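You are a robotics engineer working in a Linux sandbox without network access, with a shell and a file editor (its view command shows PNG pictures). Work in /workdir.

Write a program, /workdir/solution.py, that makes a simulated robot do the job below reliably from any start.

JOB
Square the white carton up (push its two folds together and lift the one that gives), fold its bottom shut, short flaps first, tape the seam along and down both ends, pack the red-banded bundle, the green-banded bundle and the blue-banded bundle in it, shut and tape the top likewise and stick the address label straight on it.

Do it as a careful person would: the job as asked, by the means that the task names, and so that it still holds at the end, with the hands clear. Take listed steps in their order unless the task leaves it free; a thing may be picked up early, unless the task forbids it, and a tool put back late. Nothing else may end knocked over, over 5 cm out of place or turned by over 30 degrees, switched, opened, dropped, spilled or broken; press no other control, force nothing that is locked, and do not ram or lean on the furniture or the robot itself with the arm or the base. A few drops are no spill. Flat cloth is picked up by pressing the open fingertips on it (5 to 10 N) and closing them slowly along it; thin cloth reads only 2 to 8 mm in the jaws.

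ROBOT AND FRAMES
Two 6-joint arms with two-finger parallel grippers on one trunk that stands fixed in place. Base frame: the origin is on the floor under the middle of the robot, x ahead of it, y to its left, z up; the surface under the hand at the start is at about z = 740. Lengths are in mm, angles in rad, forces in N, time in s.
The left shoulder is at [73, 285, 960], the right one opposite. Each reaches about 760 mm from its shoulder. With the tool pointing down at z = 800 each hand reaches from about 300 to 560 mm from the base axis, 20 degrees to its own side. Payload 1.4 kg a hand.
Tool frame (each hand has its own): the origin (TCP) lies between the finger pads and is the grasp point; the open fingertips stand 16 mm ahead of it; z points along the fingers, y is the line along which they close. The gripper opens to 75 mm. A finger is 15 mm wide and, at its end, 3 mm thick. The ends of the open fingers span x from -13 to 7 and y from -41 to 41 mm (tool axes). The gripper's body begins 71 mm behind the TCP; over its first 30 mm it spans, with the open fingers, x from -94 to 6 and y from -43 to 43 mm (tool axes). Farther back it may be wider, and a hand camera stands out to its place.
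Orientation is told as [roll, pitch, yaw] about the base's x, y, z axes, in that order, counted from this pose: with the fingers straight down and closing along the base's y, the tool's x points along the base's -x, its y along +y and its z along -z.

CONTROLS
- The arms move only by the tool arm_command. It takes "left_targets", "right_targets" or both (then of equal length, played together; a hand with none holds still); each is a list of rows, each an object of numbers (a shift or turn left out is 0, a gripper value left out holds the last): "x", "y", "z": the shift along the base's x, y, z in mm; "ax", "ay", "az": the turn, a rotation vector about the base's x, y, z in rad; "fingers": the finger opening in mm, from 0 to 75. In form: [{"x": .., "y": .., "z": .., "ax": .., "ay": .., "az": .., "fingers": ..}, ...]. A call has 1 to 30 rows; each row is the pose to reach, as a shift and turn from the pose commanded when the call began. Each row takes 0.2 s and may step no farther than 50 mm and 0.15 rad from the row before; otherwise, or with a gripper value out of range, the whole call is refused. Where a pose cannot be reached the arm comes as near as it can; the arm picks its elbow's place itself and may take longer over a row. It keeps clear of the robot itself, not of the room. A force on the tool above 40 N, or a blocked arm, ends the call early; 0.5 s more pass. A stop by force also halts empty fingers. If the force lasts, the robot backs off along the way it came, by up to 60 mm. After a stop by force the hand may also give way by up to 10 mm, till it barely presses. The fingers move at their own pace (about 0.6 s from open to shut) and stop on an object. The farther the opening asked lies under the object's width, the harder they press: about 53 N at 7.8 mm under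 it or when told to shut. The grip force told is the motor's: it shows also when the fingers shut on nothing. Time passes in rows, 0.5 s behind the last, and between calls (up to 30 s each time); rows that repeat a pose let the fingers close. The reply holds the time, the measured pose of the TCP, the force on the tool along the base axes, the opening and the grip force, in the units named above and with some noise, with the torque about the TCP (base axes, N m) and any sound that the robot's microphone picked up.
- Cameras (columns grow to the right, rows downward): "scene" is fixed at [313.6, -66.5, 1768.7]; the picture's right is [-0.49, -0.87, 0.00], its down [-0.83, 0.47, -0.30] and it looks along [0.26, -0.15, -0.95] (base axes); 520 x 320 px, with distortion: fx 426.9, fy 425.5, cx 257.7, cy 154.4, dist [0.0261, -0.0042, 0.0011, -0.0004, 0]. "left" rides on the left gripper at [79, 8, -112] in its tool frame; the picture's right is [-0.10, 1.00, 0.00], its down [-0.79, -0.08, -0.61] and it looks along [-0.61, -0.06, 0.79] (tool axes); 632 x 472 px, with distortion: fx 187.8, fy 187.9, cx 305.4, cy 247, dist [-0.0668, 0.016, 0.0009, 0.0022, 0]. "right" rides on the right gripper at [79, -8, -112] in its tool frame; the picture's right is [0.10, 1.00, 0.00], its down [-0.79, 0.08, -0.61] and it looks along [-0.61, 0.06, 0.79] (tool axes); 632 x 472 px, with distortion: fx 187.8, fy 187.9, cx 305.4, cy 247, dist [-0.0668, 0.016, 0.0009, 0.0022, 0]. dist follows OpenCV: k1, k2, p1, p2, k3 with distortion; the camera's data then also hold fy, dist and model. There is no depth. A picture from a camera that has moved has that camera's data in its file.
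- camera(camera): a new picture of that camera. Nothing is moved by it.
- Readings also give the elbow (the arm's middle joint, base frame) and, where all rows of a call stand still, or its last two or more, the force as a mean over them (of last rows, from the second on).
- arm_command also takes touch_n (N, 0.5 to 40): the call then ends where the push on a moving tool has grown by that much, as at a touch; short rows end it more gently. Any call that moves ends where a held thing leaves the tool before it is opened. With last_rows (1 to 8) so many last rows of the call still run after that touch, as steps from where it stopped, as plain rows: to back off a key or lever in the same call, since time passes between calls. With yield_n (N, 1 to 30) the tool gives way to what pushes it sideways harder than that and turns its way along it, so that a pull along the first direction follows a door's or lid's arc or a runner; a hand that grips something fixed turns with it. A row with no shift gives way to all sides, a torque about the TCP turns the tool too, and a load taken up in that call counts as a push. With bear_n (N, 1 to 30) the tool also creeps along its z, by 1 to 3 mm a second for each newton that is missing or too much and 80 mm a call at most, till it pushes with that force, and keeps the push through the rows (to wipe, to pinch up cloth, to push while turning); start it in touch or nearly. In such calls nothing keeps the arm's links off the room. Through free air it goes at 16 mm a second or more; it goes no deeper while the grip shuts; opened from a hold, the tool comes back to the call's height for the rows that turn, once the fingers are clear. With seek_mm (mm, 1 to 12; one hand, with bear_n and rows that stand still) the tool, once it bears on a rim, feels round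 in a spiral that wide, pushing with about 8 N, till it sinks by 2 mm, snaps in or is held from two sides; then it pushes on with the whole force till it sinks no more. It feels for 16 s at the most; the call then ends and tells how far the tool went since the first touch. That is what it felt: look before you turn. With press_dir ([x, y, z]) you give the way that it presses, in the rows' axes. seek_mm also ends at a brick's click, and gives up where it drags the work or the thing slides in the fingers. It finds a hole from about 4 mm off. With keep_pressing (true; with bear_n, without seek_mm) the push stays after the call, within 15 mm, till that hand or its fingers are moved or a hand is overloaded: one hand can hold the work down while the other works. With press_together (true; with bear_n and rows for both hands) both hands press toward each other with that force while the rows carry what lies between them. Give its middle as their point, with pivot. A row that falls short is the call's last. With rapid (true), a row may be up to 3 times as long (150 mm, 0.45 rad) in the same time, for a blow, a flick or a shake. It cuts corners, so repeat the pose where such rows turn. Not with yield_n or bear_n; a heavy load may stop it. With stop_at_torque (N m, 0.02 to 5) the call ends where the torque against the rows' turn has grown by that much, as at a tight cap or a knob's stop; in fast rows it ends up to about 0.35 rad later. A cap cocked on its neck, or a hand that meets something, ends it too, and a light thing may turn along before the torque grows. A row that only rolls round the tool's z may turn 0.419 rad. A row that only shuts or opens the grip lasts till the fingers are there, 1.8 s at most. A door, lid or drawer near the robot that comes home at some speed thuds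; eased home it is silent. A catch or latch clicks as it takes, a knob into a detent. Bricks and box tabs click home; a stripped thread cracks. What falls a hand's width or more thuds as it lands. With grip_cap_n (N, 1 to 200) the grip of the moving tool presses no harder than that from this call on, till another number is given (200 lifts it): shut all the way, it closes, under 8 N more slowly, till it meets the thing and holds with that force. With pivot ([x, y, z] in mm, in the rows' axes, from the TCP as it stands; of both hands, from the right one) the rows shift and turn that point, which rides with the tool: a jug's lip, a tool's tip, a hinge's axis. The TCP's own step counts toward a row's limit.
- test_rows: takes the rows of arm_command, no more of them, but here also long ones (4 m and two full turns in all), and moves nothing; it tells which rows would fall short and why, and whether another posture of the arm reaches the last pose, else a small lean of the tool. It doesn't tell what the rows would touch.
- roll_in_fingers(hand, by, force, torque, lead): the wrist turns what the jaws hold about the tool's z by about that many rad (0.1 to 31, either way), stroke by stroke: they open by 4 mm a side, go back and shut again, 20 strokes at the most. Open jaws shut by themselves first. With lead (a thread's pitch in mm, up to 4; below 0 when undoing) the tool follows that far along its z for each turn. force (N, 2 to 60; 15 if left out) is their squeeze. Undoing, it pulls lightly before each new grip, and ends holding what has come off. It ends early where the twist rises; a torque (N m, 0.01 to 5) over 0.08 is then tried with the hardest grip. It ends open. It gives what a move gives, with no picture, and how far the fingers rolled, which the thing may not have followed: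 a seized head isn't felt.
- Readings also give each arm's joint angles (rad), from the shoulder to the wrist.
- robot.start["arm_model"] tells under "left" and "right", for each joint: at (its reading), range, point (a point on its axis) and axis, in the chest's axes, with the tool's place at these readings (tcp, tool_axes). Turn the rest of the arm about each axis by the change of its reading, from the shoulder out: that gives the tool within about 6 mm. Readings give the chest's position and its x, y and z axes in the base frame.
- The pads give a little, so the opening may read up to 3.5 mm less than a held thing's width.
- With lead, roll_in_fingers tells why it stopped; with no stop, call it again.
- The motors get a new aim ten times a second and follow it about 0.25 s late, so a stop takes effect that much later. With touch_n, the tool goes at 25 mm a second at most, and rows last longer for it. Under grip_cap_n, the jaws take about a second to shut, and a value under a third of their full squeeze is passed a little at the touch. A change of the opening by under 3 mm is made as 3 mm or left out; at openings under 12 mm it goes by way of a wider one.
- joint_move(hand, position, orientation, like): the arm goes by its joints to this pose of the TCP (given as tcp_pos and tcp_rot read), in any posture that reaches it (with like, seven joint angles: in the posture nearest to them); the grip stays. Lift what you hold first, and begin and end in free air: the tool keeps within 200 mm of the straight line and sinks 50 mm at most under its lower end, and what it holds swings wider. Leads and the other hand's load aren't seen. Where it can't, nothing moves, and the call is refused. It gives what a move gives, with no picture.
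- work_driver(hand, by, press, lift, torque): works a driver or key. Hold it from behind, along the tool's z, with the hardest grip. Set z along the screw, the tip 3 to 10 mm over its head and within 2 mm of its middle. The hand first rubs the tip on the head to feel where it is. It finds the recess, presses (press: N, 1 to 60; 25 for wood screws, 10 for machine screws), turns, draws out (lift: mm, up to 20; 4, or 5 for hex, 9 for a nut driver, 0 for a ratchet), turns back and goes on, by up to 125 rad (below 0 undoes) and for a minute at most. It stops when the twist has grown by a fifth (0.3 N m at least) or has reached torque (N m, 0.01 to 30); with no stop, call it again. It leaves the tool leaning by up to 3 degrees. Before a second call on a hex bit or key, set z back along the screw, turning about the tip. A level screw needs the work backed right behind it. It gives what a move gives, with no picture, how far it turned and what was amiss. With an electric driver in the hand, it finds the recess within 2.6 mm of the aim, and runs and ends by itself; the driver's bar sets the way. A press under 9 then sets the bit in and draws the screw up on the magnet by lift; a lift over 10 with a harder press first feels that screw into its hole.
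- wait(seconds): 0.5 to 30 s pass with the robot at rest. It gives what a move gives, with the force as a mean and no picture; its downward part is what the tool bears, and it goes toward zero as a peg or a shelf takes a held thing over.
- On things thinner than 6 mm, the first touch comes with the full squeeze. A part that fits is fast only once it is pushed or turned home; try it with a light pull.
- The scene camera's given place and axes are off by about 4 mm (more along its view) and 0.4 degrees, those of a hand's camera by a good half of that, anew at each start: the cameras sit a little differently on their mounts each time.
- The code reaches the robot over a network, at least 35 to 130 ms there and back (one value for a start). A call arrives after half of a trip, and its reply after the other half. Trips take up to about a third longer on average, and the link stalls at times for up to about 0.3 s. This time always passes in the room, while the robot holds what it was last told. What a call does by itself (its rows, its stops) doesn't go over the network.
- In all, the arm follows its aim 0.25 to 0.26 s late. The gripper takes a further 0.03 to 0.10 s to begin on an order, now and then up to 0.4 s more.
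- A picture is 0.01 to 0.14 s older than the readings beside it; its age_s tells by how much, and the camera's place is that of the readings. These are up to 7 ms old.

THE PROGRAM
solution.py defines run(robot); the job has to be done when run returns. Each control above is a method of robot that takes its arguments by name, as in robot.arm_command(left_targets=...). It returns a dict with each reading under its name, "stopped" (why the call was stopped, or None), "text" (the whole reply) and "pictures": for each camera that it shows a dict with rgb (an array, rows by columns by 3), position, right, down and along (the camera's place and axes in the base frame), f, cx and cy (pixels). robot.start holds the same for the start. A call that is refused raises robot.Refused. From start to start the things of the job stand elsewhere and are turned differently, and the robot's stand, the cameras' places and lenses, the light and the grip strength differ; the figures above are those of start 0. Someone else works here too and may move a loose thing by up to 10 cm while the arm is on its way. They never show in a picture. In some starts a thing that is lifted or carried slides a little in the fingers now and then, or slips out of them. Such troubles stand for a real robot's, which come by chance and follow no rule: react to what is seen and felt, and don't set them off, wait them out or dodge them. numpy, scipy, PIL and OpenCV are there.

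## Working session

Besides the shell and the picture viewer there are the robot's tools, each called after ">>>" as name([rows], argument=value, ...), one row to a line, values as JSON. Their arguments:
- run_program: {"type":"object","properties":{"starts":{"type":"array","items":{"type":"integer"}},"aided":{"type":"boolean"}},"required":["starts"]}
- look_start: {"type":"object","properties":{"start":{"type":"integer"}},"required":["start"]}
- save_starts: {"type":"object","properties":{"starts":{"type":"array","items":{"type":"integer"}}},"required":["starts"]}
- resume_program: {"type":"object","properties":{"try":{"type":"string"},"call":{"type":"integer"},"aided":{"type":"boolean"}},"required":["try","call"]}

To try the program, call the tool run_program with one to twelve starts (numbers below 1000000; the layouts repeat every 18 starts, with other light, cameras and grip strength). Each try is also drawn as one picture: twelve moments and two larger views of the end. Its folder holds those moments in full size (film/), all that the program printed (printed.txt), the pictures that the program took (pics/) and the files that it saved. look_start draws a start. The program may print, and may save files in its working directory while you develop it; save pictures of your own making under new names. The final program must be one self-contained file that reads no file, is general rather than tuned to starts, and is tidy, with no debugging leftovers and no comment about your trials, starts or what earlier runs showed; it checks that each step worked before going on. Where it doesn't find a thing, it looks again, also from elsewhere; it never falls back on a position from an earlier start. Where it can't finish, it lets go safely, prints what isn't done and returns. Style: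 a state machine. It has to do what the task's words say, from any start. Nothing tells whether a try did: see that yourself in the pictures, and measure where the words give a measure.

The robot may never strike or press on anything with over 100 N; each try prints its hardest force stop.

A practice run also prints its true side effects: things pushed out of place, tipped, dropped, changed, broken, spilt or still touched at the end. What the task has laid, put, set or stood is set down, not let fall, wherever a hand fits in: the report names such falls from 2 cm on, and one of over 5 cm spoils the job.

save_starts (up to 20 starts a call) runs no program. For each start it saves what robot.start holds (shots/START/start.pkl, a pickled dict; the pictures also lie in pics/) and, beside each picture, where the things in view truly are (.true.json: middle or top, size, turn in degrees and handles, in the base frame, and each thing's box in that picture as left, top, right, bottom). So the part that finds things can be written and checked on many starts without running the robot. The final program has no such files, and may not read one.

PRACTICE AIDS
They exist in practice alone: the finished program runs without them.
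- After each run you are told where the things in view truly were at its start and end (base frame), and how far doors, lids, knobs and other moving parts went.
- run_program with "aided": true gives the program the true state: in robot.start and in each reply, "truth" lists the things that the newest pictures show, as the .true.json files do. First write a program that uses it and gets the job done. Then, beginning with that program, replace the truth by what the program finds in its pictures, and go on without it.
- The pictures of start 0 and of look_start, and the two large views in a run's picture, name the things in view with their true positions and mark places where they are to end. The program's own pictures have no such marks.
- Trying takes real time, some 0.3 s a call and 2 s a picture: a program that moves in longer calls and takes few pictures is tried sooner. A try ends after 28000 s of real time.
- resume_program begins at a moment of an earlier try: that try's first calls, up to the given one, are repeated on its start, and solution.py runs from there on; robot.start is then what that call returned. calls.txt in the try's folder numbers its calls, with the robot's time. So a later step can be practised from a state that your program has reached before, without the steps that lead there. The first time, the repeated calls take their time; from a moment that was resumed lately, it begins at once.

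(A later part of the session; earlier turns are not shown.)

```bash
cd /workdir && wc -l src/*.py && cat src/n_pack.py && cat src/h_bundles.py
```

```text
   337 src/a_core.py
   312 src/b_body.py
   287 src/c_see.py
   152 src/d_carton.py
   137 src/dbg.py
    16 src/e1.py
     7 src/e2.py
    19 src/e3.py
    10 src/e4.py
    19 src/e5.py
    74 src/e_things.py
   105 src/f_job.py
   114 src/g_survey.py
   148 src/h_bundles.py
   118 src/i_open.py
   185 src/j_stand.py
   129 src/k_shut.py
   155 src/l_gun.py
   173 src/l_tape.py
    86 src/m_flip.py
    47 src/n_pack.py
    28 src/w_run.py
  2658 total


# ---------------------------------------------------------------- packing

FLOOR = Pose((2 * BOARD - HALF[2]) * Z, about(Z, math.pi))      # in the carton's frame, x to its left
PACKING = dict(zip(BANDS, ([(40, 186, 16), (42, 150, 12), (48, 100, 9), (54, 45, 8), (53, 8, 8)],
                           [(-40, 186, 16), (-42, 150, 13), (-48, 100, 12), (-55, 42, 12), (-50, 9, 12)],
                           [(0, 186, 16), (0, 150, 12), (0, 100, 8), (0, 39, 6)])))     # x, z and roll, from the top


def packing_path(colour):
    """A bundle's poses on its way into the carton: to the left end, to the right end, or on top of those two."""
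    return stack([FLOOR @ Pose([x, -8, z], about(X, -roll * DEG)) for x, z, roll in PACKING[colour]])


def pack(job):
    """Lays the next bundle in the carton."""
    arm, colour = job.right, next(colour for colour in BANDS if colour not in job.packed)
    bundles, grips = packing_path(colour), PACK_GRIPS[colour]
    scores = grip_scores(job, arm, colour, job.bundles[colour], grips)
    job.trace(colour, scores)
    if scores.max() < 0.1:
        if not any(to_shelf(job, colour, least) or into_reach(job, colour, least) for least in (0.1, -1)):
            raise Failed(f'the {colour}-banded bundle cannot be reached')
        return pack
    pick_bundle(job, arm, colour, grips[scores.argmax()], grips[0])
    job.travel(arm, job.carton.pose @ bundles[0] @ grips[0] + 6 * Z, margin=10)
    hold = job.see_hold(arm, BANDS[colour], grips[0], BUNDLE_BALLS, 4)
    if np.max(np.divide(hold.gap(grips[0]), (12, 0.3))) > 1:
        raise Failed(f'the {colour}-banded bundle has slid in the fingers')
    path = glance(job, arm).pose @ bundles @ Pose(hold.p, grips.R[0])
    job.move(arm, path[0])
    job.settle(arm, 2)
    for stage in range(1, len(path.p)):
        job.move(arm, path[stage], speed=60)
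        job.trace(stage)
        if lag(arm)[2] > 12:
            job.follow({arm: [Step(pose) for pose in path[stage - 1::-1]]}, 80)
            raise Failed(f'the {colour}-banded bundle does not go in')
    job.grip(arm, 66)
    job.packed.append(colour)
    job.follow({arm: [Step(pose) for pose in path[-2::-1]]}, 80)
    shot = job.shot(arm)
    carton = sight_carton(job, shot, 30, rise=4) or job.carton
    found = locate_bundle([shot], colour, carton.pose @ Pose(bundles.p[-1] - 7 * Z), 25, rise=10)
    job.trace('in', found and carton.pose.local(found.p))
    return pack if len(job.packed) < len(BANDS) else line_up


# ---------------------------------------------------------------- handling the bundles

def both_ways(poses):
    return join(poses, Pose(R=about(Z, math.pi)) @ poses)


def pitched(degrees):
    return about(Y, np.asarray(degrees) * DEG) @ READ_UPRIGHT


def bundle_grips():
    """Grips of a bundle, a row for each place and pitch, with the holds that they turn into, and their costs.

    The first of a row is square; the others are askew, and the bundle turns true as the fingers shut.
    """
    rows, slants = grid((0, -20, 20, -32, 32), span(70, 10)), grid((0, -10, 10, -20, 20), (0, -11, 11, -22, 22))
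    middles, turns = Pose(rows[:, None, :1] * X + 17 * Z), pitched(rows[:, 1])[:, None]
    square = Pose((6 + np.abs(slants[:, :1]) / 2 + 0 * rows[:, None, :1]) * Z, turns.repeat(len(slants), 1))
    grips = middles @ Pose(R=about(Z, slants[:, 1] * DEG) @ about(X, slants[:, 0] * DEG)) @ square
    balls, shifts = hand_balls(74), span(8, 2)[:, None] * Y
    room = np.array([(bundle_block(Pose()).distance((grips + shift).at(balls[:, :3])) - balls[:, 3]).min(-1)
                     for shift in shifts])
    cost = (np.abs(rows) @ [1 / 200, 1 / 600] + np.maximum(np.abs(rows[:, 1]) - 45, 0) / 150)[:, None]
    cost = cost + np.abs(slants) @ [1 / 70, 1 / 90] + np.maximum(5 - room.max(0), 0) ** 2 / 25
    centred = shifts[(room - np.abs(shifts[:, 1:2, None]) / 100).argmax(0)]
    return both_ways(grips + centred), both_ways(middles @ square), np.tile(cost, (2, 1))


BUNDLE_BALLS = grid((-40, -13, 13, 40), (-18.5, 18.5), (9, 25), [9])
FOOT = grid((-49, -16, 16, 49), (-27.5, 0, 27.5), [17])
GRIPS, HOLDS, GRIP_COSTS = bundle_grips()
PACK_GRIPS = {colour: both_ways(stack([Pose([x, 0, 30], pitched(pitch))]))      # they leave the hand room in the carton
              for colour, (x, pitch) in zip(BANDS, ((-35, -8), (32, 10), (-10, 4)))}
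SHELF_PLACES = slid(Pose(SHELF_TOP * Z), grid((75, 100), (-105, -10, 85), (-15, 0, 15)))


def grip_scores(job, arm, colour, pose, grips):
    """Scores grips of a bundle at a pose, and the way down to them."""
    options = dict(opening=70, touching=True, ignore=('arm', 'bundle ' + colour))
    return np.minimum(*(job.rate(arm, pose @ grips + height * Z, **options) for height in (0, 45)))


def find_bundle(job, colour):
    """Looks for a bundle where it was last, and then all over the table."""
    pose = job.bundles[colour]
    arm = job.nearer_arm(pose.p)
    job.rest(job.other(arm))
    found = locate_bundle([job.look_from(arm, pose.at(FOOT + 20 * Z))], colour, pose, 130)
    if not found:
        job.rest(job.left)
        found = locate_bundle(overview(job), colour, flat_pose(450, -150, 0), (350, 500))
    if not found:
        raise Failed(f'the {colour}-banded bundle is lost')
    job.note_bundle(colour, found)


def pick_bundle(job, arm, colour, grip, hold):
    """Takes a bundle up with a grip that leaves it in this hold."""
    planned = job.bundles[colour]
    job.rest(job.other(arm))
    job.travel(arm, planned @ grip + 50 * Z, 74)
    pose = locate_bundle([job.shot(arm)], colour, planned, 120, rise=5)
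    job.note_bundle(colour, pose) if pose else find_bundle(job, colour)
    if not pose or np.max(np.divide(planned.gap(pose), (30, 0.3))) > 1 or arm.reach(pose @ grip)[1] < -0.01:
        raise Failed(f'the {colour}-banded bundle is not where it was')
    job.move(arm, pose @ grip + 38 * Z)
    job.settle(arm, 1.5)
    job.move(arm, pose @ grip, speed=60)
    job.settle(arm, 2)
    if arm.true_pose().p[2] > arm.aim.pose.p[2] + 4 or not 46 < job.grip(arm, 0) < 67:
        job.grip(arm, 74)
        job.shift(arm, 50 * Z)
        raise Failed(f'the {colour}-banded bundle was not gripped')
    del job.things['bundle ' + colour]
    arm.hold(hold, BUNDLE_BALLS, 0.8)
    job.shift(arm, 45 * Z, speed=80)


def carry_bundle(job, arm, colour, grip, hold, goal):
    pick_bundle(job, arm, colour, grip, hold)
    job.travel(arm, goal @ hold + 30 * Z)
    job.settle(arm, 3)
    job.move(arm, goal @ hold, speed=40)
    job.grip(arm, 72)
    job.note_bundle(colour, goal)
    job.shift(arm, 50 * Z)
    found = locate_bundle([job.shot(arm)], colour, goal, 30)
    job.note_bundle(colour, found) if found else find_bundle(job, colour)


def move_bundle(job, colour, goals, worth, good, least):
    """Carries a bundle to the goal of most worth that is good. Tells whether a grip above the least served."""
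    goals, worth = goals[worth > 0], np.tile(worth[worth > 0], 2)
    goals, options = join(goals, goals @ Pose(R=about(Z, math.pi))), []
    for arm in job.arms:
        scores = grip_scores(job, arm, colour, job.bundles[colour], GRIPS)
        scores = np.where(scores > 0.15, np.minimum(scores, 0.8) - GRIP_COSTS, -9)
        usable = np.flatnonzero(scores.max(1) > least)
        ease = arm.reach(goals[:, None] @ HOLDS[usable, 0])[1] / 0.2
        total = np.where(ease > 0.25, worth[:, None] + 0.3 * np.minimum(ease, 1) + scores.max(1)[usable], -9)
        for k in np.flatnonzero(total.max(1, initial=-9) > -9):
            options += [(total[k, n], arm, goals[k], usable[n], scores[usable[n]].argmax())
                        for n in np.argsort(-total[k])[:4] if total[k, n] > -9]
    for _, arm, goal, number, slant in sorted(options, key=lambda option: -option[0])[:400]:
        if grip_scores(job, arm, colour, goal, HOLDS[[number], slant])[0] > 0.3 and good(goal):
            carry_bundle(job, arm, colour, GRIPS[number, slant], HOLDS[number, slant], goal)
            return True
    return False


def to_shelf(job, colour, least):
    room = np.min([np.full(len(SHELF_PLACES.p), 60.0)]
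                  + [bundle_block(pose).distance(SHELF_PLACES.at(FOOT)).min(-1)
                     for other, pose in job.bundles.items() if other != colour], 0)
    grips = PACK_GRIPS[colour]
    ease = np.minimum(*(job.right.reach(SHELF_PLACES[:, None] @ grips + height * Z)[1] for height in (0, 60)))
    worth = np.where(room > 22, np.minimum(ease.max(1) / 0.25, 1), -1)
    return move_bundle(job, colour, SHELF_PLACES, worth - norm(SHELF_PLACES.p - job.bundles[colour].p) / 1500,
                       lambda goal: grip_scores(job, job.right, colour, goal, grips).max() > 0.3, least)


def into_reach(job, colour, least):
    """Lays a bundle where it can be taken from above."""
    pose = job.bundles[colour]
    goals = slid(pose, grid(span(240, 30), span(240, 30), np.arange(0, 180, 30)))
    room = job.table_room(goals.at(FOOT), ('bundle ' + colour,))
    goals, room = goals[room > 12], room[room > 12]
    upright = HOLDS[(HOLDS.R[:, 0, 2, 2] < -0.75) & (HOLDS.p[:, 0, 0] == 0), 0]
    ease = np.max([np.clip(arm.reach(goals[:, None] @ upright)[1] / 0.2, 0, 1).sum(1) for arm in job.arms], 0)
    worth = np.minimum(ease / 6, 1) + np.minimum(room, 40) / 100 - norm(goals.p - pose.p) / 1000 - 0.5
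    return move_bundle(job, colour, goals, worth, lambda goal: max(
        grip_scores(job, arm, colour, goal, upright).max() for arm in job.arms) > 0.5, least)


def shelve(job):
    """Makes room on the table: the bundles wait on the robot's own shelf till the carton is ready."""
    for colour in BANDS:
        if 'bundle ' + colour not in job.things:
            find_bundle(job, colour)
    lying = [colour for colour, pose in job.bundles.items() if pose.p[2] < TABLE + 20]
    if not lying:
        return place_flat
    for least in (0.4, 0.1, -1):
        if any(move(job, colour, least) for move in (to_shelf, into_reach) for colour in lying):
            return shelve
    raise Failed('no bundle can be reached')
```

```bash
cd /workdir && cat src/f_job.py src/e_things.py src/w_run.py src/e4.py
```

```text
# ---------------------------------------------------------------- the robot at its job

class Job(Body):
    """The robot, with what it knows of the things of its job."""

    def __init__(self, robot):
        super().__init__(robot)
        self.table = self.flat = self.carton = self.gun = self.gun_home = self.gun_hold = self.label = None
        self.bundles, self.packed = {}, []

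    def note_bundle(self, colour, pose):
        self.bundles[colour], self.things['bundle ' + colour] = pose, bundle_block(pose)

    def note_gun(self, pose):
        self.gun = pose
        self.things |= gun_blocks(pose)

    def note_label(self, pose):
        self.label, self.things['label feeder'] = pose, block(pose, (-60, -33, -75), (60, 85, 3))

    def note_flat(self, pose):
        self.flat, self.things['carton'] = pose, block(pose, (-185, -127, 0), (185, 127, 12))

    def note_carton(self, carton):
        self.carton = carton
        self.things |= carton.blocks()

    def forget(self, name):
        self.things = {other: thing for other, thing in self.things.items() if not other.startswith(name)}

    def table_room(self, points, ignore, overhang=10):
        """How far sets of points keep from the things on the table and, less strictly, from its edges."""
        least = np.minimum((self.table.local(points)[..., :2] + [0, overhang]).min(-1), SHELF.distance(points))
        for name, thing in self.things.items():
            if not name.startswith(ignore):
                least = np.minimum(least, thing.distance(points))
        return least.min(-1)

    def rest(self, arm):
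        """Draws an arm back over its own base."""
        pose = arm.tool([0.25 if arm is self.left else -0.55, -0.25, 1.45, 1.35, math.pi / 2, 0])
        if max(np.multiply(arm.aim.pose.gap(pose), (1, 100))) > 25:
            self.travel(arm, pose)

    def make_way(self, arm, postures):
        """Draws an arm back, clear of some postures that the other is about to take."""
        q = grid(np.arange(-0.9, 0.31, 0.15), (-0.25, -0.5), (1.45, 1.75), [1.35], [math.pi / 2], [0])
        room = np.minimum(self.clearance(arm, q, other_q=postures), 45)
        self.travel(arm, arm.tool(q[(room - 5 * norm(q - arm.q)).argmax()]))

    def shot(self, arm):
        picture = self.note(self.robot.camera(camera=arm.name))['pictures'][arm.name]
        arm.mount = mount_of(arm, picture)
        return Shot(self, arm, picture)

    def see_hold(self, arm, outline, hold, balls, doubt):
        """Sees how a thing lies in the hand."""
        arm.hold(hold, weight=arm.weight[0])
        seen = locate_held(self.shot(arm), outline, hold, doubt)
        arm.hold(seen, balls, arm.weight[0])
        self.trace('hold', seen.p, turn_of(seen.R @ hold.R.T) / DEG)
        return seen

    def in_view(self, arm, poses, points):
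        """The part of some points that a hand's camera would see, for an array of tool poses."""
        cameras = poses @ arm.mount
        eyes = cameras.p[:, None]
        rays, length = unit(points - eyes), norm(points - eyes)
        local = rays @ cameras.R
        seen = (np.abs(local[..., :2]) < [1.45, 1.15] * local[..., 2:]).all(-1)
        for one in self.arms:
            centres, radii = one.balls(one.reach(poses)[0] if one is arm else one.q)
            apart = norm(centres - eyes)[:, None]
            behind = rays @ np.swapaxes(centres - eyes, -1, -2) > np.sqrt(np.abs(apart ** 2 - (radii + 6) ** 2))
            seen &= ~(behind & (apart > radii + 26) & (apart < length[..., None] + radii)).any(-1)
        for thing in (SHELF, *self.things.values()):
            seen &= ~thing.hides(eyes, points)
        return seen.mean(-1)

    def viewpoints(self, arm, points, distances, slant=0.55, side=Z, count=6000):
        """Free tool poses that look at some points from a range of distances and from one side, up to a cosine.

        Gives them with their fitness and the part of the points in view.
        """
        turns = Rotation.from_quat(self.random.normal(size=(count, 4))).as_matrix()
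        sights = (turns @ unit([-0.15, 0, 1] + self.random.normal(0, (0.1, 0.25, 0), (count, 3)))[..., None])[..., 0]
        eyes = points.mean(0) - self.random.uniform(*distances, (count, 1)) * sights
        poses = Pose(eyes - turns @ arm.mount.p, turns)
        poses = poses[(-sights @ side > slant) & (arm.reach(poses)[1] > 0.1)]
        fitness = self.rate(arm, poses)
        if not (fitness > 0.6).any():
            raise Failed(f'the {arm.name} arm finds no place to look from')
        return poses[fitness > 0.6], fitness[fitness > 0.6], self.in_view(arm, poses[fitness > 0.6], points)

    def look_from(self, arm, points, distances=(200, 330), slant=0.6, afresh=False, side=Z):
        """Takes a picture of some points from a good place, near to where the arm is or (afresh) unlike it."""
        poses, fitness, part = self.viewpoints(arm, points, distances, slant, side)
        effort = np.abs(arm.reach(poses)[0] - arm.q).max(-1)
        self.travel(arm, poses[(part + 0.3 * fitness - (-0.1 if afresh else 0.12) * effort).argmax()])
        return self.shot(arm)

    def nearer_arm(self, point):
        return self.left if point[1] > 0 else self.right


# ---------------------------------------------------------------- the other things

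def flat_outline():
    """The upper faces of the flat carton's flaps; x runs from its left fold to the right, y to its top."""
    def corner(x, y):
        return x, y, 6.3 + 5.2 * min(x + 185, 150) / 150

    rows = []
    for side in (1, -1):
        for x0, x1, end in ((-183, -38, 123.5), (-32.4, 183, 127.2)):
            rows += edge(corner(x0, side * end), corner(x1, side * end), side * Y)
            rows += edge(corner(x0, side * 51), corner(x0, side * end), -X)
            rows += edge(corner(x1, side * 51), corner(x1, side * end), X)
    return Outline(whiteness, rows)


FLAT = flat_outline()


def band_rows(x=18.5, y=28.0, z=32.5):
    """The band round a bundle, which lies along x."""
    rows = []
    for s in (1, -1):
        rows += edge((s * x, -y, z), (s * x, y, z), s * X, spacing=4)
        for height, out, face, across in ((z, s * Y, Z, s * Y), (z, Z, s * Y, Z), (0, -Z, s * Y, 0 * Z)):
            rows += edge((-x, s * y, height), (x, s * y, height), out, face, across, 4)
        for end in (1, -1):
            rows += edge((end * x, s * y, 0), (end * x, s * y, z), end * X, s * Y, spacing=4)
    return rows


BANDS = {'red': Outline(redness, band_rows()), 'green': Outline(greenness, band_rows()),
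         'blue': Outline(blueness, band_rows())}


def gun_outline():
    """The red hub and handle of the tape gun, which lies on its side; x runs from the handle to the hub."""
    ways = about(Z, np.arange(36) * 10 * DEG)
    rows = [(37 * R[:, 0] + 26 * Z, R[:, 1], R[:, 0], Z, 0 * Z) for R in ways]
    rows += edge((-192, -35, 14), (-192, -13, 14), -X, Z, -X)
    for y, out in ((-35, -Y), (-13, Y)):
        rows += edge((-192, y, 14), (-64, y, 14), out, Z, out, 6)
        rows += edge((-192, y, -14), (-64, y, -14), -Z, out, spacing=6)
    return Outline(redness, rows)


GUN, GUN_HEIGHT = gun_outline(), TABLE + 29
LABEL, LABEL_HEIGHT = Outline(whiteness, rectangle((-38, -57), (38, 57), 0)), TABLE + 75    # -y is its free end
LEAN = Pose(2 * Z, about(X, 59.2 * DEG))    # the leaflet's sheet, from the middle of its lower edge
LEAFLET = Outline(whiteness, edge((-210, 0, 0), (210, 0, 0), -Y, spacing=10)
                  + edge((-210, 0, 0), (-210, 190, 0), -X, spacing=10)
                  + edge((210, 0, 0), (210, 190, 0), X, spacing=10)).at(LEAN)
TABLE_SIDE = Outline(warmth, edge((0, -250, 0), (0, 350, 0), -X, spacing=10))
BUNDLE = np.array([98.0, 55.0, 34.0])


def locate_bundle(shots, colour, pose, reach, rise=0.01):
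    """A bundle's pose near a first one, or None."""
    band = BANDS[colour]
    found, part = locate(shots, band, pose, reach, 90, 9, rise=rise)
    inner, outer = (middle([shot.colour_at(band.colour, found.at(grid((-x, x), span(22, 11), [32.5]))) for shot in shots])
                    for x in (14, 34))
    return slid(found, (0, 0, 180 * (found.R[:, 0] @ pose.R[:, 0] < 0))) if part > 0.35 and inner > outer + 0.12 else None


def bundle_block(pose):
    return block(pose, BUNDLE * [-0.5, -0.5, 0], BUNDLE * [0.5, 0.5, 1])


def gun_blocks(pose):
    return {'gun body': block(pose, (-60, -75, -29), (125, 58, 29)),
            'gun handle': block(pose, (-195, -38, -29), (-60, -10, 15))}


# ---------------------------------------------------------------- the state machine

PATIENCE = 3


def run(robot):
    work(Job(robot), survey)


def work(job, state):
    failures, visits = Counter(), Counter()
    while state:
        visits[state] += 1
        try:
            if visits[state] > 14:
                raise Failed('it does not get on')
            state = enter(job, state)
        except (Failed, job.robot.Refused) as reason:
            failures[state] += 1
            print(f'{state.__name__}: {reason}')
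            if failures[state] > PATIENCE:
                return


def enter(job, state):
    return state(job)
PATIENCE = 0
traced('sight_carton', lambda r, job, s, *a, **k: f'{s.call}{s.arm.name[0]} {r and kdiff(r, true_box(s.truth))}')
traced('find_carton', lambda r, job, *a, **k: kdiff(r, true_box(now(job))))
def true_gun(T): return true_pose_of('red tape gun', T) @ Pose([31.4, 6.2, 29])
traced('locate', lambda r, shots, o, *a, **k: f"{shots[0].call} {r[1]:.2f} " + (f"{off(r[0], true_gun(shots[0].truth))} z{r[0].p[2] - GUN_HEIGHT:.0f}" if o is GUN and 'red tape gun' in shots[0].truth else ''))
def main(job):
    work(job, globals()[FIRST] if STATE else survey)
UNTIL = ('fold_short',)
if DRY:
    def check_tape(job): return turn_over
```

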